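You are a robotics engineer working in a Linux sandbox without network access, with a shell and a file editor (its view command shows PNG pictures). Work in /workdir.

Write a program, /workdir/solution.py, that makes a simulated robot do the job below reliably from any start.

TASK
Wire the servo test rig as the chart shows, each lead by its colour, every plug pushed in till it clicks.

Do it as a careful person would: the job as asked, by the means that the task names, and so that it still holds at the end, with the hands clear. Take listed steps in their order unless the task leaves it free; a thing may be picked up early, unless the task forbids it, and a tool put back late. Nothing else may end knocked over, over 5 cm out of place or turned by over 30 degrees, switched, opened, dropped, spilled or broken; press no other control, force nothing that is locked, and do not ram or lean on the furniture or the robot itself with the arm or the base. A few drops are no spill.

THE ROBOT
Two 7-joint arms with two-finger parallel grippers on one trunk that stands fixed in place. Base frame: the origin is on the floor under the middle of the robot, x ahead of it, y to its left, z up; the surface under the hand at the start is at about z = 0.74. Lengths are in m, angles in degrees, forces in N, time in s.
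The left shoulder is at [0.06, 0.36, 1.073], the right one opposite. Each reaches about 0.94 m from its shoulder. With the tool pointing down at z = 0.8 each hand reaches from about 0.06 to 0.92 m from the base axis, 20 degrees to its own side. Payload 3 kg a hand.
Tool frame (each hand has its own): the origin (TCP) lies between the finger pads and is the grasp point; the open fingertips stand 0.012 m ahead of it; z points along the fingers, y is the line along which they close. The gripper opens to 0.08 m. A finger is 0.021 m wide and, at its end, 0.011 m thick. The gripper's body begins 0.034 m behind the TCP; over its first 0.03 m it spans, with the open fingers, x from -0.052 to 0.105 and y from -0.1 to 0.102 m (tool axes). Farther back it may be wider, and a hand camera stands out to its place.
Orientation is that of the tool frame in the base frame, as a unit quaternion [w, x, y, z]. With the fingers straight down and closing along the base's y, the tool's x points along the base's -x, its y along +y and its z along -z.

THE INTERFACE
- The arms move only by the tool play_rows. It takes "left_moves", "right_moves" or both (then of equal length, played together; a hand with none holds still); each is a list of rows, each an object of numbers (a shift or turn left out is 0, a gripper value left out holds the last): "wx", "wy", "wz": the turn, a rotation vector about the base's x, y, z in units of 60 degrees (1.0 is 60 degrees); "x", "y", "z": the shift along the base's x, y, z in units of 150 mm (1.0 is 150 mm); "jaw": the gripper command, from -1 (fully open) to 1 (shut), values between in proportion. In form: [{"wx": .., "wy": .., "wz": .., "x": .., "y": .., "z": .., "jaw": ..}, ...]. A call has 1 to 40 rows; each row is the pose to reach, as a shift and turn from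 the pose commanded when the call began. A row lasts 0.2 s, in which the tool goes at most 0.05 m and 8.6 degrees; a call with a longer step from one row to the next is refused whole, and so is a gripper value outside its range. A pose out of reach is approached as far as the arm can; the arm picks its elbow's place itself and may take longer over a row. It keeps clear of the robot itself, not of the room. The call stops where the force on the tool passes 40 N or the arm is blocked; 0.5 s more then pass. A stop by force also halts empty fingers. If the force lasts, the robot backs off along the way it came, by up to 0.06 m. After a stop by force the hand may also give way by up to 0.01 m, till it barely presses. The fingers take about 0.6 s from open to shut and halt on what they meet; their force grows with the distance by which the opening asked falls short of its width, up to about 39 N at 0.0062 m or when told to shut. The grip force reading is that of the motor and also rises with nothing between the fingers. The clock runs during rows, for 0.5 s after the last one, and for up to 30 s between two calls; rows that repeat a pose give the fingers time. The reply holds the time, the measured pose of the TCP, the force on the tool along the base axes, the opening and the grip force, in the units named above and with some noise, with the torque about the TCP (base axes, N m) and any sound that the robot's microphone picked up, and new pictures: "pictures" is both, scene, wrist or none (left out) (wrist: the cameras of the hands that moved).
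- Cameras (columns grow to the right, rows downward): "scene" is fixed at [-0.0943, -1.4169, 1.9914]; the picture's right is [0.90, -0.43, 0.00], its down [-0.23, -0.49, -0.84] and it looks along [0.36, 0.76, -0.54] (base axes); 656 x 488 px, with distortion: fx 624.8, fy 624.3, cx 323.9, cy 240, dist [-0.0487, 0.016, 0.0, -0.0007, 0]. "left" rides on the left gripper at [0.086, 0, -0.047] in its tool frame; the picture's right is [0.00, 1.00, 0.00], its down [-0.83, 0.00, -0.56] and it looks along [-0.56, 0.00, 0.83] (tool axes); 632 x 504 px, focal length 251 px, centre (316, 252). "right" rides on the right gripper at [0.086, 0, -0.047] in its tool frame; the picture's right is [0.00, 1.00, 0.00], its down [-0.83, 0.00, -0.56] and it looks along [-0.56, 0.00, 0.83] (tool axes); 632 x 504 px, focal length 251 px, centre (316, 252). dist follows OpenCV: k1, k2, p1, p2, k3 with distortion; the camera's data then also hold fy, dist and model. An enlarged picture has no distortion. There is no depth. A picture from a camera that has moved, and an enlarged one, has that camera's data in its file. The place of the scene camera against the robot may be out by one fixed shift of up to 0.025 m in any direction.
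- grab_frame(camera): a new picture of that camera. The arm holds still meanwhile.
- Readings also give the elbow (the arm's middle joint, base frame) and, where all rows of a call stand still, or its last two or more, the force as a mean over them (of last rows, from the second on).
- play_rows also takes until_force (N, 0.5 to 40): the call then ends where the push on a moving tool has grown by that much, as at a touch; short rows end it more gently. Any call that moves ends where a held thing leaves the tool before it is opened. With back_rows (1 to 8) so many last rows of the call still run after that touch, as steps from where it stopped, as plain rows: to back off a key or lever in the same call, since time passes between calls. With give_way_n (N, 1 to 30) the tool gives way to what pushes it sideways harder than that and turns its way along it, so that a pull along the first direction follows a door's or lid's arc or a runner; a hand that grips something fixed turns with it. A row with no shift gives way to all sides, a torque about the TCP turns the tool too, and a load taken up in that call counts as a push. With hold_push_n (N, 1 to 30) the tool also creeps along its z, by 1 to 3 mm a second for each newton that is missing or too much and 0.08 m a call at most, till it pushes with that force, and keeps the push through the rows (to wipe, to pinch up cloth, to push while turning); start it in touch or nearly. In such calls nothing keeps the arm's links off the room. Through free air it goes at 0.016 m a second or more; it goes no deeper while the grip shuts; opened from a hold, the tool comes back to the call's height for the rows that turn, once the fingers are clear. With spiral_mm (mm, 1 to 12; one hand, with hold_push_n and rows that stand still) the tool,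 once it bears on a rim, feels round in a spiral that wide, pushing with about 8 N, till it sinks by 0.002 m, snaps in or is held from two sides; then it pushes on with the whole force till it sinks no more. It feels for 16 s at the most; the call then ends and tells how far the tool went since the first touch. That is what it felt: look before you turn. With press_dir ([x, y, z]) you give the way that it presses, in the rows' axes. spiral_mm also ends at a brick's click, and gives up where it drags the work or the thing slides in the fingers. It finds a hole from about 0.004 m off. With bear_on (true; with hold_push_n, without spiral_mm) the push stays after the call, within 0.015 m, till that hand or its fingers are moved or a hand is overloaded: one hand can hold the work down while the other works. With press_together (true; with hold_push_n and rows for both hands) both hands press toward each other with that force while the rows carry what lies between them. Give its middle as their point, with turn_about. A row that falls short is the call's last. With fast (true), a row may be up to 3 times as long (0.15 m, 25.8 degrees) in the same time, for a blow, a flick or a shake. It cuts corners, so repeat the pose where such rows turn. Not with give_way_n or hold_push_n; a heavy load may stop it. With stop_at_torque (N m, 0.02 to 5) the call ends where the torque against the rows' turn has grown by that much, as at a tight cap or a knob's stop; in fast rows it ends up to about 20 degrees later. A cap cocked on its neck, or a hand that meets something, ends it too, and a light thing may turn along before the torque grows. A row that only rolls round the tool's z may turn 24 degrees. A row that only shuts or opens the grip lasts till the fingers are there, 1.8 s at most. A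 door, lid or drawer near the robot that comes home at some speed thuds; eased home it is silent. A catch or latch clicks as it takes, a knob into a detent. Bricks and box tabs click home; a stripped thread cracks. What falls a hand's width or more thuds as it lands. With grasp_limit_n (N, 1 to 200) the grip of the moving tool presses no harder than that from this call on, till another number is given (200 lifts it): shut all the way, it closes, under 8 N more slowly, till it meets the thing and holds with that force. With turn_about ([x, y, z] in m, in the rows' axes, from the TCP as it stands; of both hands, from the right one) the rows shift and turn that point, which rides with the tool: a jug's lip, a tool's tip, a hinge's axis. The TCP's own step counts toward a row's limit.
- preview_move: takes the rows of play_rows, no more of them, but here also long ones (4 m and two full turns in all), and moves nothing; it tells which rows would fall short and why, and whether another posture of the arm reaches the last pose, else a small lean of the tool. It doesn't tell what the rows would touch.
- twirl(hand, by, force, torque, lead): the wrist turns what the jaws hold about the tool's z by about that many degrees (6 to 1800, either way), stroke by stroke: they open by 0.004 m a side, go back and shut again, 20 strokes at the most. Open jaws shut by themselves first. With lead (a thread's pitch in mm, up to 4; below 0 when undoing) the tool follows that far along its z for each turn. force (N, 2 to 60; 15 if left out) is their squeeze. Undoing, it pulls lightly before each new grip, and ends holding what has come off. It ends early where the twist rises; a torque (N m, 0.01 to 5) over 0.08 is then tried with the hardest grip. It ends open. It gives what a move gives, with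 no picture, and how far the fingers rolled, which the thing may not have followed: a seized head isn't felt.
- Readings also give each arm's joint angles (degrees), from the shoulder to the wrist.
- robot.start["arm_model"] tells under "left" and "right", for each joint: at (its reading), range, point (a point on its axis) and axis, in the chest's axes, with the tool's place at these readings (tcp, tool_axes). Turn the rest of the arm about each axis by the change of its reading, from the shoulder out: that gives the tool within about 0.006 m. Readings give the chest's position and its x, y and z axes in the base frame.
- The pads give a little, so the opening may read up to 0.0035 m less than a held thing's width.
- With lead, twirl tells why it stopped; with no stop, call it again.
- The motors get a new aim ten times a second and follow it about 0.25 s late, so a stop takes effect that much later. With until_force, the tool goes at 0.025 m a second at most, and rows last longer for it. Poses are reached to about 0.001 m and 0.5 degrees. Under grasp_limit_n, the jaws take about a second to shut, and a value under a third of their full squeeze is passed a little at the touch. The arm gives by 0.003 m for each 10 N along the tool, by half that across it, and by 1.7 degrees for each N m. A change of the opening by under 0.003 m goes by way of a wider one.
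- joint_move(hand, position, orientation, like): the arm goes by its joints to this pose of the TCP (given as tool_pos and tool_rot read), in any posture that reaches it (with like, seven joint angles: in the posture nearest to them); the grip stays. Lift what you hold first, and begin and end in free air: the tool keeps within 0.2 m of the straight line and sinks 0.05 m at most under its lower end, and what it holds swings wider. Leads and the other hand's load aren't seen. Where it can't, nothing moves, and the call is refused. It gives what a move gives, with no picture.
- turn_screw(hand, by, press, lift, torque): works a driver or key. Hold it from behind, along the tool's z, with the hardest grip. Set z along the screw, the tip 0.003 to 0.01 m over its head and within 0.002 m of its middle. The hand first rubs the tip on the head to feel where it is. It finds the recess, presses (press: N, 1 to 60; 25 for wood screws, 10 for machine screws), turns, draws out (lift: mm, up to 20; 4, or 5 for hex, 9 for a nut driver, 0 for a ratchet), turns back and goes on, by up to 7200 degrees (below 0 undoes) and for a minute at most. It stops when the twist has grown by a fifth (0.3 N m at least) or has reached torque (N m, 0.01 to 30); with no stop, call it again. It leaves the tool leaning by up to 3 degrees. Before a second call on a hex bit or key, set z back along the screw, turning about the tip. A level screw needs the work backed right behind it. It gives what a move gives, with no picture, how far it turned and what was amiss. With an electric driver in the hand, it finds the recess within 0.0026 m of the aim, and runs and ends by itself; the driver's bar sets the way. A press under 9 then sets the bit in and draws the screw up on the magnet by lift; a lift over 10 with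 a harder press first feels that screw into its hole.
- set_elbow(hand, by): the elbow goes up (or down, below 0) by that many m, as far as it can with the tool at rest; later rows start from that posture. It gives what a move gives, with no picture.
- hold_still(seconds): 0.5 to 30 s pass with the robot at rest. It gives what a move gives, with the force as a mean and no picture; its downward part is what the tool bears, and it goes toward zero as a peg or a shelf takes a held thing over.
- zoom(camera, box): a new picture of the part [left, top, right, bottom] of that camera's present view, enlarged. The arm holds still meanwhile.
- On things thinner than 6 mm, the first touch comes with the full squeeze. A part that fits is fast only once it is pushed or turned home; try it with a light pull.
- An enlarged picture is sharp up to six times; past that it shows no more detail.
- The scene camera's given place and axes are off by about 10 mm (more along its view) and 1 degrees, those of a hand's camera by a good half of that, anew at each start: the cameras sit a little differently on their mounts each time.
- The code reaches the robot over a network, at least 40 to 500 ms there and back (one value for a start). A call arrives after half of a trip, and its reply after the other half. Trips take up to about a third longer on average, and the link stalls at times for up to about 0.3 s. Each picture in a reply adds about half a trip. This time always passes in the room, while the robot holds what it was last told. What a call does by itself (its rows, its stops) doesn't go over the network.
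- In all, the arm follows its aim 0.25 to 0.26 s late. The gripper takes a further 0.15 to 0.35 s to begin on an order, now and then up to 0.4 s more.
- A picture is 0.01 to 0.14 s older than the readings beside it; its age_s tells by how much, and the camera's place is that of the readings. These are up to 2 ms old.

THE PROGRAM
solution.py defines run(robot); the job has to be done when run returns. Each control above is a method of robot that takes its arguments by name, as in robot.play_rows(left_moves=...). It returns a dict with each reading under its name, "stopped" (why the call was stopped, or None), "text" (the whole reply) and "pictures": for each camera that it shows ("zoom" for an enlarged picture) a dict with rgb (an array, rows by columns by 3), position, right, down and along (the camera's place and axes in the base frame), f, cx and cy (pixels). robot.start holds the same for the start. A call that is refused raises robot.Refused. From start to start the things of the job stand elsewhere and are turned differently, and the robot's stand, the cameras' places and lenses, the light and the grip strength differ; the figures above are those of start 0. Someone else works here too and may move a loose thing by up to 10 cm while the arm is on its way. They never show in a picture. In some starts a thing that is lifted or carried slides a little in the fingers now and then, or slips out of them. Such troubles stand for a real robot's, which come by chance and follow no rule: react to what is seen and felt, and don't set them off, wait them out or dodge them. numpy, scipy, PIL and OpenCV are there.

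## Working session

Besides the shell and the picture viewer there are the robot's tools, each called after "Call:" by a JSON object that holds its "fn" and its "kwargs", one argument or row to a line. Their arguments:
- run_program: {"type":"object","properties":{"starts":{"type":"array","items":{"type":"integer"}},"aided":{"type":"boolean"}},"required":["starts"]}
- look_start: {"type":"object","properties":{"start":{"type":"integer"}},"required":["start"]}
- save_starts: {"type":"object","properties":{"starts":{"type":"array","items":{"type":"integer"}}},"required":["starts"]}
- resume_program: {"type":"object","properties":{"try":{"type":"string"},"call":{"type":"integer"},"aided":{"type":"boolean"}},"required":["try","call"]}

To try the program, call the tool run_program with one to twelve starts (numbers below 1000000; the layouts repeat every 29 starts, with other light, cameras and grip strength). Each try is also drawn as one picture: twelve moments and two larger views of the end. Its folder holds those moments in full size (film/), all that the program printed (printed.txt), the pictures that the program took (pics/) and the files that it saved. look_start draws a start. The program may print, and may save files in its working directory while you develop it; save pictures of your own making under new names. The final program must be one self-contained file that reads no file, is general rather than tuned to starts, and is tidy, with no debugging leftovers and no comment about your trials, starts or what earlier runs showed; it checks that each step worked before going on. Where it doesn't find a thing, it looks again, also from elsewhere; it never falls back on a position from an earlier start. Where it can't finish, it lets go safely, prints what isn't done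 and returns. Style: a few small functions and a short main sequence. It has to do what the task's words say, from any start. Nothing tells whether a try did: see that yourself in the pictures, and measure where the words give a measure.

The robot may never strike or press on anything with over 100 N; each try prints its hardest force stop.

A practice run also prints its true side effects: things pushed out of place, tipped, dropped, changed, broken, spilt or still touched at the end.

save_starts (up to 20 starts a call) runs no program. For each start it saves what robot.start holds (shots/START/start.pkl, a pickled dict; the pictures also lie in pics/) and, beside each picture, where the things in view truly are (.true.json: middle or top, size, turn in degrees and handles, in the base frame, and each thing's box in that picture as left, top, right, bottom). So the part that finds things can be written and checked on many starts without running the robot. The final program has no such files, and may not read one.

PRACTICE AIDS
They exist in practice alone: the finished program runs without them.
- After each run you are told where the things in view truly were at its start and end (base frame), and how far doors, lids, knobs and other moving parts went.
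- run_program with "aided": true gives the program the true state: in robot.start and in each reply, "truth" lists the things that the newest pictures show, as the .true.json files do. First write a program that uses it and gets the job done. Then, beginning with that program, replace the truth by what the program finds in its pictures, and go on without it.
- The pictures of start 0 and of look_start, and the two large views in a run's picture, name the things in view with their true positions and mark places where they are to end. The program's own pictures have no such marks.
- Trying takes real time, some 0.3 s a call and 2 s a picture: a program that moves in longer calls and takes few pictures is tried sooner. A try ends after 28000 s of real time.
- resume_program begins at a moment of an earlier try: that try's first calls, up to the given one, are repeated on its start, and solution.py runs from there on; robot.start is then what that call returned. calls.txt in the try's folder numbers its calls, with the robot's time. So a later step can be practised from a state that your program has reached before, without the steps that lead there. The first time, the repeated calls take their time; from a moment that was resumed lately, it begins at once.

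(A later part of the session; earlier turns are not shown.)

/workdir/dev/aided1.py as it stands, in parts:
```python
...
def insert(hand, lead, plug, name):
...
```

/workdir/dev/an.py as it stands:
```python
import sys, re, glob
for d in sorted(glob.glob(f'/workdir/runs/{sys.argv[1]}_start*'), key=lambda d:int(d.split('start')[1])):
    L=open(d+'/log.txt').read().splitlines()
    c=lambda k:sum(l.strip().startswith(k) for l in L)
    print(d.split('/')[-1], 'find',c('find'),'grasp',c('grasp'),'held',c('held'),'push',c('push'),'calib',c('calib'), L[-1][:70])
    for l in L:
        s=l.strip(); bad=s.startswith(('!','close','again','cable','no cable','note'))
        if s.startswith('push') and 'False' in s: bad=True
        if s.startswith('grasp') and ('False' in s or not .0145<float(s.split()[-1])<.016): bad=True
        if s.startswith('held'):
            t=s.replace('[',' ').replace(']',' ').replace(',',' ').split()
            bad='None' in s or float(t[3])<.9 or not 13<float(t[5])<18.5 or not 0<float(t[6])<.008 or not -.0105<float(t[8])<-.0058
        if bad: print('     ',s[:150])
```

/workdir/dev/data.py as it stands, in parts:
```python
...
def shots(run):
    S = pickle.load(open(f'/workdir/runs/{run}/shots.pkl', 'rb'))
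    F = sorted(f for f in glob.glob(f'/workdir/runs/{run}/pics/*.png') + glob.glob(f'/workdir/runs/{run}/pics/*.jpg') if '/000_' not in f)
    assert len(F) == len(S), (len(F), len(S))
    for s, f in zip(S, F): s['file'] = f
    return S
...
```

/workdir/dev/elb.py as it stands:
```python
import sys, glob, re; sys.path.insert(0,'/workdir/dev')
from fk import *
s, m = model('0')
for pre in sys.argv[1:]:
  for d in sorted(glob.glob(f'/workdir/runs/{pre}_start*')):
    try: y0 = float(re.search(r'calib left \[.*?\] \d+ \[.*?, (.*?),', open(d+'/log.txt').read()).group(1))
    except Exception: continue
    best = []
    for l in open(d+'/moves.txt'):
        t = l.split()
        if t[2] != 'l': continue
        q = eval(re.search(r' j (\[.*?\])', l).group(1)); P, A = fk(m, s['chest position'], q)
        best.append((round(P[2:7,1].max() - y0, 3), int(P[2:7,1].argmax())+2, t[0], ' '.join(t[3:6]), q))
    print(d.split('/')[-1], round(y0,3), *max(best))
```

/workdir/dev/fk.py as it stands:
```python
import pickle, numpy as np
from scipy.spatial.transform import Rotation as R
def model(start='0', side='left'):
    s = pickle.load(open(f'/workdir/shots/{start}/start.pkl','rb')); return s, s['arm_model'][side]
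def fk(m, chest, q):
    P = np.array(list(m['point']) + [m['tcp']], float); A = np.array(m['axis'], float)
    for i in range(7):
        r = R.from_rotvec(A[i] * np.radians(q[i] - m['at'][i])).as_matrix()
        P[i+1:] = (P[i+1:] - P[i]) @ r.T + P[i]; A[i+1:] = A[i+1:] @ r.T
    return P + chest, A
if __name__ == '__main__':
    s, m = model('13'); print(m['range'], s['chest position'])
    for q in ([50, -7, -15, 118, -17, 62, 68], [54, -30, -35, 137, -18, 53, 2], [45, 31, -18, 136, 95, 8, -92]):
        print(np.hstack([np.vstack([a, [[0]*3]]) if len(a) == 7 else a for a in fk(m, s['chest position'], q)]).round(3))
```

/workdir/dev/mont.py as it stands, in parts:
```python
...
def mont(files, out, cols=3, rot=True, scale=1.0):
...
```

Call:
{"fn": "run_program", "kwargs": {
  "starts": [13,42,71,100,12,41,99,302,17,46],
  "aided": true
}}

```text
start 13: the program ran to its end; ended at 641 s after 333 calls; force stops 0; side effects: none; picture: runs/019_start13/film.png
truly, at the start (base frame, m): yellow stop lead middle [0.595, 0.069, 0.744]; yellow stop plug middle [0.698, 0.055, 0.747], turned -114.0 degrees; yellow stop plug middle [0.68, 0.006, 0.747], turned -112.0 degrees; red power lead middle [0.535, 0.118, 0.744]; red power plug middle [0.616, 0.182, 0.747], turned -67.0 degrees; red power plug middle [0.636, 0.133, 0.748], turned -64.0 degrees; green bus lead middle [0.483, -0.139, 0.743]; green bus plug middle [0.587, -0.128, 0.747], turned -99.0 degrees; green bus plug middle [0.579, -0.18, 0.747], turned -99.0 degrees; white bus lead middle [0.612, -0.11, 0.743]; white bus plug middle [0.699, -0.091, 0.747], turned -71.0 degrees; white bus plug middle [0.717, -0.14, 0.747], turned -71.0 degrees; green trial ball middle [0.715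, -0.445, 0.758], turned 90.0 degrees; red trial ball middle [0.715, -0.495, 0.758], turned 90.0 degrees; white jaw middle [0.628, -0.537, 0.748], turned 120.0 degrees; yellow trial ball middle [0.715, -0.545, 0.758], turned 90.0 degrees
truly, at the end (base frame, m): yellow stop lead middle [0.663, 0.148, 0.762]; yellow stop plug middle [0.753, 0.235, 0.782], turned -90.0 degrees; yellow stop plug middle [0.753, 0.063, 0.782], turned -90.0 degrees; red power lead middle [0.659, 0.077, 0.761]; red power plug middle [0.751, 0.145, 0.782], turned -90.0 degrees; red power plug middle [0.75, 0.015, 0.783], turned -90.0 degrees; green bus lead middle [0.664, -0.122, 0.765]; green bus plug middle [0.752, -0.033, 0.782], turned -90.0 degrees; green bus plug middle [0.753, -0.213, 0.782], turned -90.0 degrees; white bus lead middle [0.665, -0.165, 0.764]; white bus plug middle [0.753, -0.103, 0.782], turned -90.0 degrees; white bus plug middle [0.753, -0.256, 0.782], turned -90.0 degrees; orange jaw middle [0.567, -0.536, 0.748], turned 120.0 degrees; green trial ball middle [0.715, -0.445, 0.758], turned 90.0 degrees; white jaw middle [0.628, -0.537, 0.748], turned 120.0 degrees; red trial ball middle [0.715, -0.495, 0.758], turned 90.0 degrees

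start 42: the program ran to its end; ended at 500 s after 334 calls; force stops 0; side effects: none; picture: runs/019_start42/film.png
truly, at the start (base frame, m): yellow stop lead middle [0.595, 0.069, 0.744]; yellow stop plug middle [0.698, 0.055, 0.747], turned -114.0 degrees; yellow stop plug middle [0.68, 0.006, 0.747], turned -112.0 degrees; red power lead middle [0.535, 0.118, 0.744]; red power plug middle [0.617, 0.182, 0.747], turned -67.0 degrees; red power plug middle [0.636, 0.133, 0.748], turned -64.0 degrees; green bus lead middle [0.483, -0.139, 0.743]; green bus plug middle [0.587, -0.129, 0.747], turned -99.0 degrees; green bus plug middle [0.579, -0.18, 0.747], turned -99.0 degrees; white bus lead middle [0.612, -0.11, 0.743]; white bus plug middle [0.699, -0.091, 0.747], turned -71.0 degrees; white bus plug middle [0.716, -0.14, 0.747], turned -71.0 degrees; green trial ball middle [0.715, -0.445, 0.758], turned 90.0 degrees
truly, at the end (base frame, m): yellow stop lead middle [0.664, 0.148, 0.762]; yellow stop plug middle [0.753, 0.235, 0.782], turned -90.0 degrees; yellow stop plug middle [0.753, 0.063, 0.782], turned -90.0 degrees; red power lead middle [0.659, 0.076, 0.76]; red power plug middle [0.751, 0.145, 0.782], turned -90.0 degrees; red power plug middle [0.751, 0.015, 0.782], turned -90.0 degrees; green bus lead middle [0.663, -0.122, 0.765]; green bus plug middle [0.753, -0.033, 0.782], turned -90.0 degrees; green bus plug middle [0.752, -0.213, 0.782], turned -90.0 degrees; white bus lead middle [0.664, -0.165, 0.763]; white bus plug middle [0.752, -0.103, 0.782], turned -90.0 degrees; white bus plug middle [0.752, -0.257, 0.781], turned -90.0 degrees; orange jaw middle [0.566, -0.536, 0.748], turned 120.0 degrees; green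 trial ball middle [0.715, -0.445, 0.758], turned 90.0 degrees; white jaw middle [0.628, -0.537, 0.748], turned 120.0 degrees; red trial ball middle [0.715, -0.495, 0.758], turned 90.0 degrees

start 71: the program ran to its end; ended at 974 s after 527 calls; force stops 0; side effects: none; picture: runs/019_start71/film.png
truly, at the start (base frame, m): yellow stop lead middle [0.595, 0.069, 0.744]; yellow stop plug middle [0.698, 0.055, 0.747], turned -114.0 degrees; yellow stop plug middle [0.68, 0.006, 0.747], turned -112.0 degrees; red power lead middle [0.535, 0.118, 0.744]; red power plug middle [0.617, 0.182, 0.747], turned -67.0 degrees; red power plug middle [0.636, 0.133, 0.748], turned -64.0 degrees; green bus lead middle [0.483, -0.139, 0.743]; green bus plug middle [0.587, -0.129, 0.747], turned -99.0 degrees; green bus plug middle [0.579, -0.18, 0.747], turned -99.0 degrees; white bus lead middle [0.612, -0.11, 0.743]; white bus plug middle [0.699, -0.091, 0.747], turned -71.0 degrees; white bus plug middle [0.716, -0.14, 0.747], turned -71.0 degrees; green trial ball middle [0.715, -0.445, 0.758], turned 90.0 degrees; red trial ball middle [0.715, -0.495, 0.758], turned 90.0 degrees
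truly, at the end (base frame, m): yellow stop lead middle [0.664, 0.148, 0.761]; yellow stop plug middle [0.753, 0.235, 0.782], turned -90.0 degrees; yellow stop plug middle [0.753, 0.063, 0.782], turned -90.0 degrees; red power lead middle [0.659, 0.076, 0.761]; red power plug middle [0.751, 0.145, 0.782], turned -90.0 degrees; red power plug middle [0.75, 0.015, 0.783], turned -89.0 degrees; green bus lead middle [0.664, -0.122, 0.765]; green bus plug middle [0.753, -0.033, 0.782], turned -90.0 degrees; green bus plug middle [0.752, -0.213, 0.782], turned -90.0 degrees; white bus lead middle [0.665, -0.165, 0.764]; white bus plug middle [0.752, -0.103, 0.782], turned -90.0 degrees; white bus plug middle [0.752, -0.257, 0.782], turned -90.0 degrees; orange jaw middle [0.566, -0.536, 0.748], turned 120.0 degrees; green trial ball middle [0.715, -0.445, 0.758], turned 90.0 degrees; white jaw middle [0.628, -0.537, 0.748], turned 120.0 degrees; red trial ball middle [0.715, -0.495, 0.758], turned 90.0 degrees

start 100: the program ran to its end; ended at 745 s after 478 calls; force stops 0; side effects: none; picture: runs/019_start100/film.png
truly, at the start (base frame, m): yellow stop lead middle [0.595, 0.069, 0.744]; yellow stop plug middle [0.698, 0.055, 0.747], turned -114.0 degrees; yellow stop plug middle [0.68, 0.006, 0.747], turned -112.0 degrees; red power lead middle [0.535, 0.118, 0.744]; red power plug middle [0.617, 0.182, 0.747], turned -67.0 degrees; red power plug middle [0.636, 0.133, 0.748], turned -64.0 degrees; green bus lead middle [0.483, -0.139, 0.743]; green bus plug middle [0.587, -0.129, 0.747], turned -99.0 degrees; green bus plug middle [0.579, -0.18, 0.747], turned -99.0 degrees; white bus lead middle [0.612, -0.11, 0.743]; white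 bus plug middle [0.699, -0.091, 0.747], turned -71.0 degrees; white bus plug middle [0.716, -0.14, 0.747], turned -71.0 degrees; green trial ball middle [0.715, -0.445, 0.758], turned 90.0 degrees; red trial ball middle [0.715, -0.495, 0.758], turned 90.0 degrees; orange jaw middle [0.566, -0.536, 0.748], turned 120.0 degrees; white jaw middle [0.628, -0.537, 0.748], turned 120.0 degrees
truly, at the end (base frame, m): yellow stop lead middle [0.676, 0.15, 0.771]; yellow stop plug middle [0.753, 0.235, 0.781], turned -170.0 degrees; yellow stop plug middle [0.753, 0.063, 0.782], turned 90.0 degrees; red power lead middle [0.603, 0.07, 0.752]; red power plug middle [0.508, 0.208, 0.747], turned 31.0 degrees; red power plug middle [0.75, 0.015, 0.783], turned -90.0 degrees; green bus lead middle [0.663, -0.122, 0.765]; green bus plug middle [0.752, -0.033, 0.782], turned -90.0 degrees; green bus plug middle [0.752, -0.213, 0.782], turned -90.0 degrees; white bus lead middle [0.665, -0.165, 0.764]; white bus plug middle [0.752, -0.103, 0.782], turned -90.0 degrees; white bus plug middle [0.752, -0.257, 0.782], turned -90.0 degrees; orange jaw middle [0.566, -0.536, 0.748], turned 120.0 degrees; green trial ball middle [0.715, -0.445, 0.758], turned 90.0 degrees; white jaw middle [0.628, -0.537, 0.748], turned 120.0 degrees; red trial ball middle [0.715, -0.495, 0.758], turned 90.0 degrees
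Not done: the red lead is not home in power unit OUT.

start 12: the program ran to its end; ended at 556 s after 332 calls; force stops 0; side effects: none; picture: runs/019_start12/film.png
truly, at the start (base frame, m): yellow stop lead middle [0.588, 0.145, 0.743]; yellow stop plug middle [0.693, 0.141, 0.747], turned -104.0 degrees; yellow stop plug middle [0.677, 0.091, 0.747], turned -107.0 degrees; red power lead middle [0.519, 0.175, 0.744]; red power plug middle [0.624, 0.174, 0.747], turned -104.0 degrees; red power plug middle [0.606, 0.125, 0.748], turned -105.0 degrees; green bus lead middle [0.579, -0.091, 0.745]; green bus plug middle [0.68, -0.135, 0.747], turned -124.0 degrees; green bus plug middle [0.639, -0.169, 0.747], turned -125.0 degrees; white bus lead middle [0.584, -0.037, 0.744]; white bus plug middle [0.655, 0.034, 0.747], turned -62.0 degrees; white bus plug middle [0.688, -0.008, 0.747], turned -62.0 degrees; green trial ball middle [0.715, -0.395, 0.758], turned 90.0 degrees; orange jaw middle [0.566, -0.486, 0.748], turned 120.0 degrees; red trial ball middle [0.715, -0.445, 0.758], turned 90.0 degrees; white jaw middle [0.628, -0.487, 0.748], turned 120.0 degrees
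truly, at the end (base frame, m): yellow stop lead middle [0.664, 0.198, 0.762]; yellow stop plug middle [0.753, 0.285, 0.782], turned -90.0 degrees; yellow stop plug middle [0.753, 0.113, 0.782], turned -90.0 degrees; red power lead middle [0.657, 0.129, 0.763]; red power plug middle [0.751, 0.195, 0.782], turned -90.0 degrees; red power plug middle [0.751, 0.065, 0.782], turned -90.0 degrees; green bus lead middle [0.665, -0.073, 0.763]; green bus plug middle [0.753, 0.017, 0.782], turned -90.0 degrees; green bus plug middle [0.753, -0.163, 0.782], turned -90.0 degrees; white bus lead middle [0.66, -0.13, 0.762]; white bus plug middle [0.752, -0.053, 0.782], turned -90.0 degrees; white bus plug middle [0.752, -0.207, 0.782], turned -90.0 degrees; orange jaw middle [0.566, -0.486, 0.748], turned 120.0 degrees; white jaw middle [0.628, -0.487, 0.748], turned 120.0 degrees; green trial ball middle [0.715, -0.395, 0.758], turned 90.0 degrees; red trial ball middle [0.715, -0.445, 0.758], turned 90.0 degrees

start 41: the program ran to its end; ended at 581 s after 349 calls; force stops 0; side effects: none; picture: runs/019_start41/film.png
truly, at the start (base frame, m): yellow stop lead middle [0.588, 0.145, 0.743]; yellow stop plug middle [0.693, 0.141, 0.747], turned -104.0 degrees; yellow stop plug middle [0.677, 0.091, 0.747], turned -107.0 degrees; red power lead middle [0.519, 0.175, 0.744]; red power plug middle [0.624, 0.174, 0.747], turned -104.0 degrees; red power plug middle [0.606, 0.125, 0.748], turned -105.0 degrees; green bus lead middle [0.579, -0.091, 0.745]; green bus plug middle [0.68, -0.135, 0.747], turned -124.0 degrees; green bus plug middle [0.639, -0.169, 0.747], turned -125.0 degrees; white bus lead middle [0.584, -0.037, 0.744]; white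 bus plug middle [0.655, 0.034, 0.747], turned -62.0 degrees; white bus plug middle [0.688, -0.008, 0.747], turned -62.0 degrees; green trial ball middle [0.715, -0.395, 0.758], turned 90.0 degrees; red trial ball middle [0.715, -0.445, 0.758], turned 90.0 degrees; white jaw middle [0.628, -0.487, 0.748], turned 120.0 degrees; orange jaw middle [0.566, -0.486, 0.748], turned 120.0 degrees
truly, at the end (base frame, m): yellow stop lead middle [0.664, 0.198, 0.762]; yellow stop plug middle [0.753, 0.285, 0.782], turned -90.0 degrees; yellow stop plug middle [0.753, 0.113, 0.782], turned -90.0 degrees; red power lead middle [0.657, 0.129, 0.761]; red power plug middle [0.75, 0.195, 0.781], turned -90.0 degrees; red power plug middle [0.751, 0.065, 0.781], turned -90.0 degrees; green bus lead middle [0.664, -0.072, 0.762]; green bus plug middle [0.753, 0.017, 0.782], turned -90.0 degrees; green bus plug middle [0.753, -0.163, 0.782], turned -90.0 degrees; white bus lead middle [0.66, -0.129, 0.763]; white bus plug middle [0.753, -0.053, 0.782], turned -90.0 degrees; white bus plug middle [0.753, -0.207, 0.782], turned -90.0 degrees; orange jaw middle [0.566, -0.486, 0.748], turned 120.0 degrees; white jaw middle [0.628, -0.487, 0.748], turned 120.0 degrees; green trial ball middle [0.715, -0.395, 0.758], turned 90.0 degrees; red trial ball middle [0.715, -0.445, 0.758], turned 90.0 degrees

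start 99: the program ran to its end; ended at 548 s after 334 calls; force stops 0; side effects: none; picture: runs/019_start99/film.png
truly, at the start (base frame, m): yellow stop lead middle [0.588, 0.145, 0.743]; yellow stop plug middle [0.693, 0.141, 0.747], turned -104.0 degrees; yellow stop plug middle [0.677, 0.091, 0.747], turned -107.0 degrees; red power lead middle [0.519, 0.175, 0.744]; red power plug middle [0.624, 0.174, 0.747], turned -104.0 degrees; red power plug middle [0.606, 0.125, 0.748], turned -105.0 degrees; green bus lead middle [0.579, -0.091, 0.745]; green bus plug middle [0.68, -0.135, 0.747], turned -124.0 degrees; green bus plug middle [0.639, -0.169, 0.747], turned -125.0 degrees; white bus lead middle [0.584, -0.037, 0.744]; white bus plug middle [0.655, 0.034, 0.747], turned -62.0 degrees; white bus plug middle [0.688, -0.008, 0.747], turned -62.0 degrees; green trial ball middle [0.715, -0.395, 0.758], turned 90.0 degrees; orange jaw middle [0.566, -0.486, 0.748], turned 120.0 degrees
truly, at the end (base frame, m): yellow stop lead middle [0.664, 0.198, 0.762]; yellow stop plug middle [0.753, 0.285, 0.782], turned -90.0 degrees; yellow stop plug middle [0.753, 0.113, 0.782], turned -90.0 degrees; red power lead middle [0.657, 0.129, 0.763]; red power plug middle [0.751, 0.195, 0.782], turned -90.0 degrees; red power plug middle [0.751, 0.065, 0.782], turned -90.0 degrees; green bus lead middle [0.664, -0.072, 0.763]; green bus plug middle [0.753, 0.017, 0.782], turned -90.0 degrees; green bus plug middle [0.752, -0.163, 0.782], turned -90.0 degrees; white bus lead middle [0.66, -0.13, 0.763]; white bus plug middle [0.752, -0.053, 0.782], turned -90.0 degrees; white bus plug middle [0.752, -0.207, 0.782], turned -90.0 degrees;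 orange jaw middle [0.566, -0.486, 0.748], turned 120.0 degrees; white jaw middle [0.628, -0.487, 0.748], turned 120.0 degrees; green trial ball middle [0.715, -0.395, 0.758], turned 90.0 degrees; red trial ball middle [0.715, -0.445, 0.758], turned 90.0 degrees

start 302: the program ran to its end; ended at 506 s after 330 calls; force stops 0; side effects: none; picture: runs/019_start302/film.png
truly, at the start (base frame, m): yellow stop lead middle [0.588, 0.145, 0.743]; yellow stop plug middle [0.693, 0.141, 0.747], turned -104.0 degrees; yellow stop plug middle [0.677, 0.091, 0.747], turned -107.0 degrees; red power lead middle [0.519, 0.175, 0.744]; red power plug middle [0.624, 0.174, 0.747], turned -104.0 degrees; red power plug middle [0.606, 0.125, 0.748], turned -105.0 degrees; green bus lead middle [0.579, -0.091, 0.745]; green bus plug middle [0.68, -0.135, 0.747], turned -124.0 degrees; green bus plug middle [0.639, -0.169, 0.747], turned -125.0 degrees; white bus lead middle [0.584, -0.037, 0.744]; white bus plug middle [0.655, 0.034, 0.747], turned -62.0 degrees; white bus plug middle [0.688, -0.008, 0.747], turned -62.0 degrees; green trial ball middle [0.715, -0.395, 0.758], turned 90.0 degrees; nut pack middle [0.915, 0.455, 0.757], turned -92.0 degrees; orange jaw middle [0.566, -0.486, 0.748], turned 120.0 degrees
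truly, at the end (base frame, m): yellow stop lead middle [0.664, 0.198, 0.762]; yellow stop plug middle [0.753, 0.285, 0.782], turned -90.0 degrees; yellow stop plug middle [0.753, 0.113, 0.782], turned -90.0 degrees; red power lead middle [0.657, 0.129, 0.763]; red power plug middle [0.751, 0.195, 0.782], turned -90.0 degrees; red power plug middle [0.751, 0.065, 0.782], turned -90.0 degrees; green bus lead middle [0.665, -0.073, 0.763]; green bus plug middle [0.752, 0.017, 0.782], turned -90.0 degrees; green bus plug middle [0.753, -0.163, 0.782], turned -90.0 degrees; white bus lead middle [0.66, -0.13, 0.763]; white bus plug middle [0.752, -0.053, 0.782], turned -90.0 degrees; white bus plug middle [0.752, -0.207, 0.782], turned -90.0 degrees; orange jaw middle [0.566, -0.486, 0.748], turned 120.0 degrees; white jaw middle [0.628, -0.487, 0.748], turned 120.0 degrees; green trial ball middle [0.715, -0.395, 0.758], turned 90.0 degrees; red trial ball middle [0.715, -0.445, 0.758], turned 90.0 degrees

start 17: the program ran to its end; ended at 516 s after 322 calls; force stops 0; side effects: none; picture: runs/019_start17/film.png
truly, at the start (base frame, m): yellow stop lead middle [0.564, 0.032, 0.743]; yellow stop plug middle [0.659, 0.077, 0.747], turned -79.0 degrees; yellow stop plug middle [0.668, 0.026, 0.747], turned -79.0 degrees; red power lead middle [0.526, 0.21, 0.743]; red power plug middle [0.628, 0.21, 0.747], turned -105.0 degrees; red power plug middle [0.615, 0.16, 0.747], turned -105.0 degrees; green bus lead middle [0.588, -0.138, 0.743]; green bus plug middle [0.686, -0.17, 0.747], turned -119.0 degrees; green bus plug middle [0.662, -0.213, 0.747], turned -122.0 degrees; white bus lead middle [0.614, -0.077, 0.745]; white bus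 plug middle [0.712, -0.046, 0.747], turned -86.0 degrees; white bus plug middle [0.719, -0.096, 0.747], turned -90.0 degrees
truly, at the end (base frame, m): yellow stop lead middle [0.664, 0.148, 0.762]; yellow stop plug middle [0.753, 0.235, 0.782], turned -90.0 degrees; yellow stop plug middle [0.753, 0.063, 0.782], turned -90.0 degrees; red power lead middle [0.657, 0.079, 0.763]; red power plug middle [0.751, 0.145, 0.782], turned -90.0 degrees; red power plug middle [0.751, 0.015, 0.782], turned -90.0 degrees; green bus lead middle [0.663, -0.122, 0.766]; green bus plug middle [0.752, -0.033, 0.782], turned -90.0 degrees; green bus plug middle [0.753, -0.213, 0.782], turned -90.0 degrees; white bus lead middle [0.66, -0.179, 0.763]; white bus plug middle [0.752, -0.103, 0.782], turned -90.0 degrees; white bus plug middle [0.753, -0.257, 0.782], turned -90.0 degrees; orange jaw middle [0.567, -0.536, 0.748], turned 120.0 degrees; green trial ball middle [0.715, -0.445, 0.758], turned 90.0 degrees; white jaw middle [0.628, -0.537, 0.748], turned 120.0 degrees; red trial ball middle [0.715, -0.495, 0.758], turned 90.0 degrees

start 46: the program ran to its end; ended at 545 s after 313 calls; force stops 0; side effects: none; picture: runs/019_start46/film.png
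truly, at the start (base frame, m): yellow stop lead middle [0.564, 0.032, 0.743]; yellow stop plug middle [0.659, 0.077, 0.747], turned -79.0 degrees; yellow stop plug middle [0.668, 0.026, 0.747], turned -79.0 degrees; red power lead middle [0.526, 0.21, 0.743]; red power plug middle [0.629, 0.21, 0.747], turned -105.0 degrees; red power plug middle [0.615, 0.16, 0.747], turned -105.0 degrees; green bus lead middle [0.588, -0.139, 0.743]; green bus plug middle [0.686, -0.17, 0.747], turned -120.0 degrees; green bus plug middle [0.662, -0.214, 0.747], turned -122.0 degrees; white bus lead middle [0.614, -0.077, 0.745]; white bus plug middle [0.712, -0.046, 0.747], turned -86.0 degrees; white bus plug middle [0.719, -0.097, 0.747], turned -90.0 degrees; green trial ball middle [0.715, -0.445, 0.758], turned 90.0 degrees; orange jaw middle [0.566, -0.536, 0.748], turned 120.0 degrees; red trial ball middle [0.715, -0.495, 0.758], turned 90.0 degrees
truly, at the end (base frame, m): yellow stop lead middle [0.664, 0.148, 0.762]; yellow stop plug middle [0.753, 0.235, 0.782], turned -91.0 degrees; yellow stop plug middle [0.753, 0.063, 0.782], turned -90.0 degrees; red power lead middle [0.657, 0.078, 0.763]; red power plug middle [0.751, 0.144, 0.782], turned -88.0 degrees; red power plug middle [0.751, 0.015, 0.782], turned -90.0 degrees; green bus lead middle [0.663, -0.122, 0.766]; green bus plug middle [0.753, -0.033, 0.782], turned -90.0 degrees; green bus plug middle [0.752, -0.213, 0.782], turned -90.0 degrees; white bus lead middle [0.66, -0.18, 0.763]; white bus plug middle [0.752, -0.103, 0.782], turned -89.0 degrees; white bus plug middle [0.752, -0.257, 0.782], turned -90.0 degrees; orange jaw middle [0.566, -0.536, 0.748], turned 120.0 degrees; green trial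 ball middle [0.715, -0.445, 0.758], turned 90.0 degrees; white jaw middle [0.628, -0.537, 0.748], turned 120.0 degrees; red trial ball middle [0.715, -0.495, 0.758], turned 90.0 degrees
```

```bash
cd /workdir; sed -i "s/'False' in s or not .0145/not .0145/" dev/an.py; python3 dev/an.py 019; python3 dev/elb.py 019; grep -v "^gaps\|^calib\|green\|white\|right" runs/019_start100/log.txt | cut -c1-150; echo; grep -v "^gaps\|^calib\|green\|white\|right" runs/019_start71/log.txt | cut -c1-150
```

```text
019_start12 find 19 grasp 15 held 8 push 8 calib 2 real time 737 calls 332 pictures 73 elbow 0.3999
      held 247 right 0.9635 0.0151 20.8719 [0.0036, -0.0, -0.008]
019_start13 find 19 grasp 15 held 8 push 8 calib 2 real time 855 calls 333 pictures 73 elbow 0.4591
      ! 95 ['the left forearm leant on something, up to 58 N']
      !! 95 stopped (left hand): the arm was blocked (forearm on something outside); the commanded pose is now the measured one
      held 207 right 1.0 0.0148 12.2905 [0.0117, 0.0, -0.0097]
      held 290 left 1.0 0.0147 26.5022 [0.0021, 0.0002, -0.0057]
019_start17 find 18 grasp 14 held 8 push 8 calib 2 real time 724 calls 322 pictures 70 elbow 0.4078
019_start41 find 20 grasp 16 held 9 push 8 calib 2 real time 837 calls 349 pictures 77 elbow 0.3968
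      held 227 right 0.9647 0.0151 -7.4337 [0.0002, 0.0001, -0.0142]
      held 267 right 0.9438 0.0153 21.5102 [0.0029, -0.0001, -0.0094]
      held 310 left 0.9997 0.0153 12.2739 [0.0021, 0.0001, -0.0087]
      held 329 left 0.9994 0.0148 12.0876 [0.0019, 0.0001, -0.0085]
019_start42 find 19 grasp 15 held 8 push 8 calib 2 real time 713 calls 334 pictures 73 elbow 0.4654
      ! 95 ['the left forearm leant on something, up to 56 N', 'head pan, tilt: [-6.8, 48.4]']
      !! 95 stopped (left hand): the arm was blocked (forearm on something outside); the commanded pose is now the measured one
      ! 96 ['the left forearm leant on something, up to 19 N', 'head pan, tilt: [-6.8, 48.4]']
      grasp 176 left [0.5914, 0.2528, 0.7566] yaw 90.3402 [-0.0017, 0.0004, 0.0009] width 0.0145
      held 201 right 0.9935 0.0148 13.127 [0.0093, 0.0001, -0.0113]
      held 223 right 0.9879 0.0147 11.6146 [0.0035, 0.0001, -0.0096]
      held 289 left 0.9816 0.0153 26.0106 [0.0024, 0.0002, -0.0056]
019_start46 find 18 grasp 14 held 8 push 8 calib 2 real time 709 calls 313 pictures 70 elbow 0.4051
      grasp 180 right [0.6871, -0.0667, 0.7566] yaw 33.2931 [0.0006, 0.0009, 0.0008] width 0.0145
019_start71 find 31 grasp 25 held 15 push 8 calib 2 real time 1396 calls 527 pictures 116 elbow 0.4724
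      ! 95 ['the left forearm leant on something, up to 72 N']
      !! 95 stopped (left hand): the arm was blocked (forearm on something outside); the commanded pose is now the measured one
      ! 113 ['the left forearm leant on something, up to 14 N']
      !! 113 stopped in row 14 (left hand): the arm was blocked (forearm on something outside); the commanded pose is now the measured one
      ! 114 ['the left forearm leant on something, up to 15 N']
      ! 137 ['left hand out of reach, approached as far as the arm can: row 1 (row 1: joint 6, 7 at its end (1 is at the shoulder); short by 0.011 m and 3.0
      grasp 180 left [0.5037, 0.1412, 0.7569] yaw -55.3011 [-0.0006, -0.0008, 0.0135] width 0.0001
      grasp 192 left [0.5035, 0.141, 0.7569] yaw -55.4201 [0.0005, -0.0002, 0.0138] width 0.0
      held 250 right 0.9957 0.0151 13.8057 [0.0089, -0.0003, -0.0108]
      held 337 left 1.0 0.0149 30.1408 [0.0028, -0.0004, -0.0058]
      held 356 left 1.0 0.0153 30.1278 [0.0012, -0.0004, -0.006]
      held 375 left 1.0 0.0149 29.1799 [0.0026, -0.0003, -0.0045]
      held 395 left 1.0 0.0155 29.4649 [0.0019, -0.0004, -0.0049]
      held 415 left 1.0 0.0153 29.183 [0.0034, -0.0004, -0.0045]
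      held 435 left 1.0 0.0151 30.0655 [0.0027, -0.0004, -0.0059]
      held 465 left 1.0 0.0148 29.2132 [0.0021, -0.0003, -0.0044]
      held 485 left 1.0 0.0153 28.4965 [0.0021, -0.0004, -0.0033]
019_start99 find 19 grasp 15 held 8 push 8 calib 2 real time 743 calls 334 pictures 73 elbow 0.4005
      held 247 right 0.9975 0.0152 19.5437 [0.0029, -0.0001, -0.0079]
019_start100 find 36 grasp 21 held 10 push 9 calib 2 real time 1063 calls 478 pictures 115 elbow 0.4674
      grasp 74 right [0.7111, -0.1426, 0.7584] yaw 11.6435 [-0.0011, -0.0014, 0.0002] width 0.0144
      ! 95 ['the left forearm leant on something, up to 56 N']
      !! 95 stopped (left hand): the arm was blocked (forearm on something outside); the commanded pose is now the measured one
      ! 96 ['the left forearm leant on something, up to 26 N']
      held 163 left 1.0 0.0149 16.5411 [0.0042, 0.0001, -0.0191]
      grasp 178 left [0.5863, 0.1521, 0.7563] yaw -42.8402 [0.0005, 0.0005, -0.0001] width 0.0197
      grasp 193 left [0.586, 0.1538, 0.7563] yaw -42.4215 [0.0004, 0.0003, -0.0009] width 0.0198
      grasp 208 left [0.5867, 0.1538, 0.7563] yaw -41.7882 [0.0008, -0.0, -0.0] width 0.0199
      grasp 223 left [0.5871, 0.1542, 0.7563] yaw -41.6494 [-0.0005, -0.0002, -0.0014] width 0.0196
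      grasp 238 left [0.5877, 0.154, 0.7563] yaw -41.7749 [-0.0004, 0.0, -0.0011] width 0.0197
      held 258 right 1.0 0.015 13.5224 [0.01, -0.0002, -0.0098]
      held 320 right 0.9976 0.0146 15.9279 [0.0069, -0.0003, -0.0117]
      held 343 left 1.0 0.0152 27.9128 [0.004, -0.0, -0.0072]
      no cable grip 358
      no cable grip 364
      no cable grip 370
      held 409 left 0.9988 0.0154 18.9542 [0.0005, 0.0001, -0.0074]
      grasp 425 left [0.5766, 0.1229, 0.7585] yaw -61.9831 [0.001, 0.0003, 0.001] width 0.014
      grasp 441 left [0.5814, 0.1493, 0.7563] yaw 97.1497 [-0.0001, 0.0008, -0.0] width 0.014
      held 445 left 0.9065 0.0138 18.5714 [0.0087, 0.0001, -0.0096]
      push 449 emergency stop OUT False [-0.0031, -0.0004, -0.0017] 0.0138
      held 452 left 0.9074 0.0138 18.733 [0.0084, 0.0002, -0.0095]
      push 455 emergency stop OUT False [-0.0034, 0.001, 0.0003] 0.0138
      held 458 left 0.9373 0.0138 15.2747 [0.0085, 0.0001, -0.012]
019_start302 find 19 grasp 15 held 8 push 8 calib 2 real time 704 calls 330 pictures 73 elbow 0.3971
      held 244 right 0.999 0.0151 20.0267 [0.0035, -0.0002, -0.008]
019_start100 0.015 0.472 2 95 [0.5262, 0.2523, 1.188] [54, -30, -35, 130, -18, 61, 3]
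019_start12 0.065 0.366 2 119 [0.6499, 0.2355, 0.987] [-22, 37, 42, 86, -16, 90, 23]
019_start13 0.015 0.461 2 95 [0.5265, 0.2437, 1.1885] [52, -28, -33, 129, -18, 61, 8]
019_start17 0.015 0.392 3 313 [0.5181, 0.3648, 1.0491] [32, -16, -32, 137, -10, 57, 7]
019_start302 0.065 0.364 2 119 [0.6498, 0.2347, 0.9871] [-22, 36, 42, 87, -16, 90, 23]
019_start41 0.065 0.366 2 119 [0.6499, 0.2348, 0.987] [-22, 37, 42, 86, -16, 90, 23]
019_start42 0.015 0.473 2 95 [0.5297, 0.2428, 1.189] [57, -29, -36, 129, -20, 61, 10]
019_start46 0.015 0.391 2 304 [0.5184, 0.3599, 1.05] [32, -16, -30, 137, -9, 58, 7]
019_start71 0.015 0.483 2 113 [0.4191, 0.2205, 1.11] [44, -39, -17, 150, -24, 59, 55]
019_start99 0.065 0.366 2 119 [0.6509, 0.2352, 0.9877] [-22, 37, 43, 86, -16, 90, 23]
find 85 red 2 [(0.99, -130, 117, 26), (0.99, -150, 167, 23)]
linked 86 red [0.6346, 0.1322, 0.747] [[0.615, 0.182, 0.747], [0.635, 0.132, 0.747]]
   grasp 91 left [0.6323, 0.1305, 0.7563] yaw 26.4371 [0.0004, 0.0001, 0.0006] width 0.0151
   ! 95 ['the left forearm leant on something, up to 56 N']
   !! 95 stopped (left hand): the arm was blocked (forearm on something outside); the commanded pose is now the measured one
   ! 96 ['the left forearm leant on something, up to 26 N']
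find 102 red 2 [(0.96, -243, 241, 13), (0.99, -297, 278, 5)]
linked 103 red None [[0.469, 0.293, 0.747], [0.522, 0.256, 0.747]]
find 105 red 2 [(0.96, -242, 241, 12), (0.99, -296, 278, 5)]
   grasp 112 left [0.5363, 0.258, 0.7585] yaw 13.2893 [-0.001, 0.0006, 0.0008] width 0.0155
find 122 red 2 [(0.99, -302, 108, -29), (0.98, -297, 281, 10)]
   grasp 127 left [0.4669, 0.2954, 0.7585] yaw 8.9909 [0.0004, 0.0002, 0.0002] width 0.0148
find 136 yellow 2 [(0.99, -294, 208, -59), (0.99, -260, 233, -71)]
linked 137 yellow None [[0.471, 0.224, 0.747], [0.505, 0.248, 0.747]]
find 139 yellow 2 [(0.99, -294, 209, -59), (0.99, -260, 233, -71)]
   grasp 144 left [0.5048, 0.2497, 0.7585] yaw -70.0863 [-0.0017, 0.0007, -0.0] width 0.0147
find 154 yellow 2 [(0.99, -276, 132, -65), (0.99, -178, 276, 27)]
   grasp 159 left [0.4886, 0.1498, 0.7563] yaw -63.5028 [-0.0005, 0.0008, 0.0108] width 0.0149
   held 163 left 1.0 0.0149 16.5411 [0.0042, 0.0001, -0.0191]
find 173 yellow 2 [(0.87, -180, 137, -43), (0.99, -189, 263, 47)]
   grasp 178 left [0.5863, 0.1521, 0.7563] yaw -42.8402 [0.0005, 0.0005, -0.0001] width 0.0197
find 188 yellow 2 [(0.9, -179, 138, -43), (0.99, -189, 263, 47)]
   grasp 193 left [0.586, 0.1538, 0.7563] yaw -42.4215 [0.0004, 0.0003, -0.0009] width 0.0198
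find 203 yellow 2 [(0.85, -178, 139, -41), (0.98, -189, 263, 47)]
   grasp 208 left [0.5867, 0.1538, 0.7563] yaw -41.7882 [0.0008, -0.0, -0.0] width 0.0199
find 218 yellow 2 [(0.86, -178, 139, -41), (0.99, -189, 263, 47)]
   grasp 223 left [0.5871, 0.1542, 0.7563] yaw -41.6494 [-0.0005, -0.0002, -0.0014] width 0.0196
find 233 yellow 2 [(0.88, -178, 139, -42), (0.99, -188, 264, 47)]
   grasp 238 left [0.5877, 0.154, 0.7563] yaw -41.7749 [-0.0004, 0.0, -0.0011] width 0.0197
   push 263 wrist servo IN True [0.0026, 0.0, 0.0001] 0.015
   push 283 base servo OUT True [-0.0007, 0.0007, 0.0005] 0.0152
   push 304 controller BUS True [-0.0009, 0.0003, 0.0003] 0.0147
   push 325 base servo IN True [-0.0006, 0.0004, 0.0002] 0.0146
find 334 red 2 [(0.99, -310, 129, -34), (1.0, -278, 338, 34)]
   grasp 339 left [0.4564, 0.1451, 0.7563] yaw -39.1111 [-0.0008, 0.0014, 0.0012] width 0.0152
   held 343 left 1.0 0.0152 27.9128 [0.004, -0.0, -0.0072]
   push 349 controller POWER True [-0.0022, -0.0002, -0.0007] 0.0152
find 356 red 1 [(0.78, -6, -22, 162)]
   no cable grip 358
find 362 red 1 [(0.79, -7, -22, 162)]
   no cable grip 364
find 368 red 1 [(0.81, -6, -23, 163)]
   no cable grip 370
find 374 red 1 [(0.74, -9, -22, 161)]
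find 376 red 1 []
find 378 red 1 []
find 380 red 1 []
find 392 red 1 [(0.7, -9, -22, 160)]
find 394 red 1 []
find 396 red 1 []
find 398 red 1 []
find 400 yellow 2 [(0.84, -172, 148, -31), (0.99, -189, 262, 46)]
   grasp 405 left [0.5939, 0.1625, 0.7563] yaw -31.6148 [0.0017, 0.0007, -0.0003] width 0.0154
   held 409 left 0.9988 0.0154 18.9542 [0.0005, 0.0001, -0.0074]
   push 413 controller STOP True [-0.0015, 0.0, 0.0005] 0.0153
find 420 yellow 1 [(0.98, -188, 107, 117)]
   grasp 425 left [0.5766, 0.1229, 0.7585] yaw -61.9831 [0.001, 0.0003, 0.001] width 0.014
find 436 yellow 1 [(0.99, -184, 136, 111), (0.59, -133, 1, 85)]
   grasp 441 left [0.5814, 0.1493, 0.7563] yaw 97.1497 [-0.0001, 0.0008, -0.0] width 0.014
   held 445 left 0.9065 0.0138 18.5714 [0.0087, 0.0001, -0.0096]
   push 449 emergency stop OUT False [-0.0031, -0.0004, -0.0017] 0.0138
   held 452 left 0.9074 0.0138 18.733 [0.0084, 0.0002, -0.0095]
   push 455 emergency stop OUT False [-0.0034, 0.001, 0.0003] 0.0138
   held 458 left 0.9373 0.0138 15.2747 [0.0085, 0.0001, -0.012]
   push 461 emergency stop OUT True [0.0025, -0.0004, 0.0003] 0.0138
real time 1063 calls 478 pictures 115 elbow 0.4674

find 85 red 2 [(0.99, -130, 117, 26), (0.98, -150, 167, 23)]
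linked 86 red [0.6343, 0.1318, 0.7476] [[0.634, 0.132, 0.748], [0.614, 0.181, 0.748]]
   grasp 91 left [0.632, 0.1306, 0.7569] yaw 26.1554 [-0.0009, 0.0009, -0.0006] width 0.015
   ! 95 ['the left forearm leant on something, up to 72 N']
   !! 95 stopped (left hand): the arm was blocked (forearm on something outside); the commanded pose is now the measured one
find 102 red 2 [(0.95, -238, 234, 14), (0.99, -287, 271, 4)]
linked 103 red [0.526, 0.2481, 0.7476] [[0.477, 0.286, 0.748], [0.526, 0.248, 0.748]]
   grasp 110 left [0.5403, 0.2494, 0.7569] yaw 14.4985 [0.0008, 0.0002, -0.0005] width 0.0155
   ! 113 ['the left forearm leant on something, up to 14 N']
   !! 113 stopped in row 14 (left hand): the arm was blocked (forearm on something outside); the commanded pose is now the measured one
   ! 114 ['the left forearm leant on something, up to 15 N']
find 120 red 2 [(1.0, -366, 197, 31)]
find 122 red 2 [(1.0, -366, 199, 25)]
find 124 red 2 [(0.99, -400, 237, 17), (1.0, -366, 197, 36)]
   grasp 129 left [0.4001, 0.2104, 0.7591] yaw 38.3948 [-0.0004, -0.0002, 0.0004] width 0.0155
   ! 137 ['left hand out of reach, approached as far as the arm can: row 1 (row 1: joint 6, 7 at its end (1 is at the shoulder); short by 0.011 m and 
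find 139 red 2 [(1.0, -311, 107, 10)]
find 142 red 2 [(1.0, -383, 267, 56), (0.99, -313, 110, -2)]
   grasp 147 left [0.3794, 0.2777, 0.7591] yaw 55.2552 [-0.001, -0.0009, -0.0006] width 0.0148
find 157 yellow 2 [(0.99, -282, 188, -56), (0.99, -240, 215, -65)]
linked 158 yellow None [[0.525, 0.229, 0.748], [0.482, 0.202, 0.748]]
find 160 yellow 2 [(0.99, -282, 188, -56), (0.99, -239, 215, -64)]
   grasp 165 left [0.523, 0.2323, 0.7591] yaw -64.5579 [0.0003, -0.0005, -0.0002] width 0.0147
find 175 yellow 2 [(0.97, -259, 124, -55), (0.99, -180, 275, 27)]
   grasp 180 left [0.5037, 0.1412, 0.7569] yaw -55.3011 [-0.0006, -0.0008, 0.0135] width 0.0001
find 187 yellow 2 [(0.98, -259, 124, -55), (0.99, -180, 275, 27)]
   grasp 192 left [0.5035, 0.141, 0.7569] yaw -55.4201 [0.0005, -0.0002, 0.0138] width 0.0
find 199 yellow 2 [(0.98, -259, 125, -55), (0.99, -180, 275, 27)]
   grasp 204 left [0.5037, 0.1411, 0.7569] yaw -55.4764 [-0.0005, 0.0007, 0.0] width 0.0148
   held 208 left 0.973 0.0146 17.9606 [0.0038, -0.0004, -0.0083]
   push 211 controller STOP True [-0.0023, -0.001, 0.0008] 0.0146
find 218 yellow 1 [(0.99, -168, 235, 103)]
   grasp 223 left [0.5973, 0.2454, 0.7569] yaw 96.7789 [0.0002, -0.0011, 0.0004] width 0.0151
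   held 227 left 0.9712 0.0151 17.222 [0.0051, -0.0004, -0.0082]
   push 233 emergency stop OUT True [-0.0018, -0.0, 0.001] 0.015
   push 256 wrist servo IN True [0.0007, -0.0003, 0.0001] 0.0151
   push 278 base servo OUT True [0.0007, 0.0003, -0.0001] 0.0151
   push 298 controller BUS True [-0.0016, 0.0003, 0.0001] 0.0152
   push 319 base servo IN True [-0.001, 0.0002, 0.0003] 0.0151
find 328 red 2 [(0.99, -301, 117, -45), (0.99, -271, 357, 43)]
   grasp 333 left [0.4648, 0.1326, 0.7569] yaw -53.5576 [-0.0011, -0.0003, 0.0001] width 0.015
   held 337 left 1.0 0.0149 30.1408 [0.0028, -0.0004, -0.0058]
find 347 red 2 [(1.0, -211, 73, 7), (1.0, -253, 200, 39)]
   grasp 352 left [0.552, 0.0887, 0.7569] yaw -0.4508 [0.0007, -0.0002, 0.0007] width 0.0153
   held 356 left 1.0 0.0153 30.1278 [0.0012, -0.0004, -0.006]
find 366 red 2 [(0.99, -208, 73, 5), (0.99, -248, 203, 39)]
   grasp 371 left [0.5564, 0.0886, 0.7569] yaw -1.7229 [-0.0008, 0.0007, -0.0004] width 0.0149
   held 375 left 1.0 0.0149 29.1799 [0.0026, -0.0003, -0.0045]
find 386 red 2 [(0.99, -202, 75, 5), (0.99, -244, 205, 37)]
   grasp 391 left [0.5604, 0.0915, 0.7569] yaw -2.4913 [0.0009, 0.0009, -0.0004] width 0.0155
   held 395 left 1.0 0.0155 29.4649 [0.0019, -0.0004, -0.0049]
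find 406 red 2 [(0.99, -204, 71, 5), (0.99, -240, 206, 33)]
   grasp 411 left [0.5603, 0.0873, 0.7569] yaw -2.8465 [-0.0012, 0.0004, -0.0003] width 0.0153
   held 415 left 1.0 0.0153 29.183 [0.0034, -0.0004, -0.0045]
find 426 red 2 [(0.99, -213, 68, 0), (0.99, -236, 206, 33)]
   grasp 431 left [0.5502, 0.0842, 0.7569] yaw -7.2239 [0.0001, -0.0005, 0.0008] width 0.0151
   held 435 left 1.0 0.0151 30.0655 [0.0027, -0.0004, -0.0059]
find 456 red 2 [(0.99, -203, 73, -1), (0.99, -233, 207, 31)]
   grasp 461 left [0.561, 0.0892, 0.7569] yaw -7.9722 [-0.0003, -0.0001, -0.0008] width 0.0149
   held 465 left 1.0 0.0148 29.2132 [0.0021, -0.0003, -0.0044]
find 476 red 2 [(0.99, -201, 58, -1), (0.99, -229, 207, 29)]
   grasp 481 left [0.5626, 0.0747, 0.7569] yaw -9.5686 [-0.0005, 0.0001, -0.0017] width 0.0153
   held 485 left 1.0 0.0153 28.4965 [0.0021, -0.0004, -0.0033]
   push 490 controller POWER True [-0.0019, -0.0004, 0.0007] 0.0152
find 497 red 1 [(0.99, -218, 195, 103)]
   grasp 502 left [0.5476, 0.2065, 0.7569] yaw 95.8708 [0.0003, 0.001, -0.0012] width 0.0151
   held 506 left 0.997 0.0151 16.1539 [0.0011, -0.0005, -0.007]
   push 510 power unit OUT True [-0.0025, 0.0002, 0.0011] 0.015
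real time 1396 calls 527 pictures 116 elbow 0.4724
```

```bash
cd /workdir; OMP_NUM_THREADS=1 python3 - <<'E'
import sys; sys.path.insert(0,'dev')
from data import *; from mont import mont
def f(run,*ns):
    S=shots(run); return [min(S,key=lambda s:abs(s['n']-n))['file'] for n in ns]
mont(f('019_start12',34)+f('019_start100',86,103,137,175,356)+f('019_start71',103,328,349)+f('019_start13',102,281,283),'pics/m.png',4,True,.62)
E
```

```text
(no output)
```

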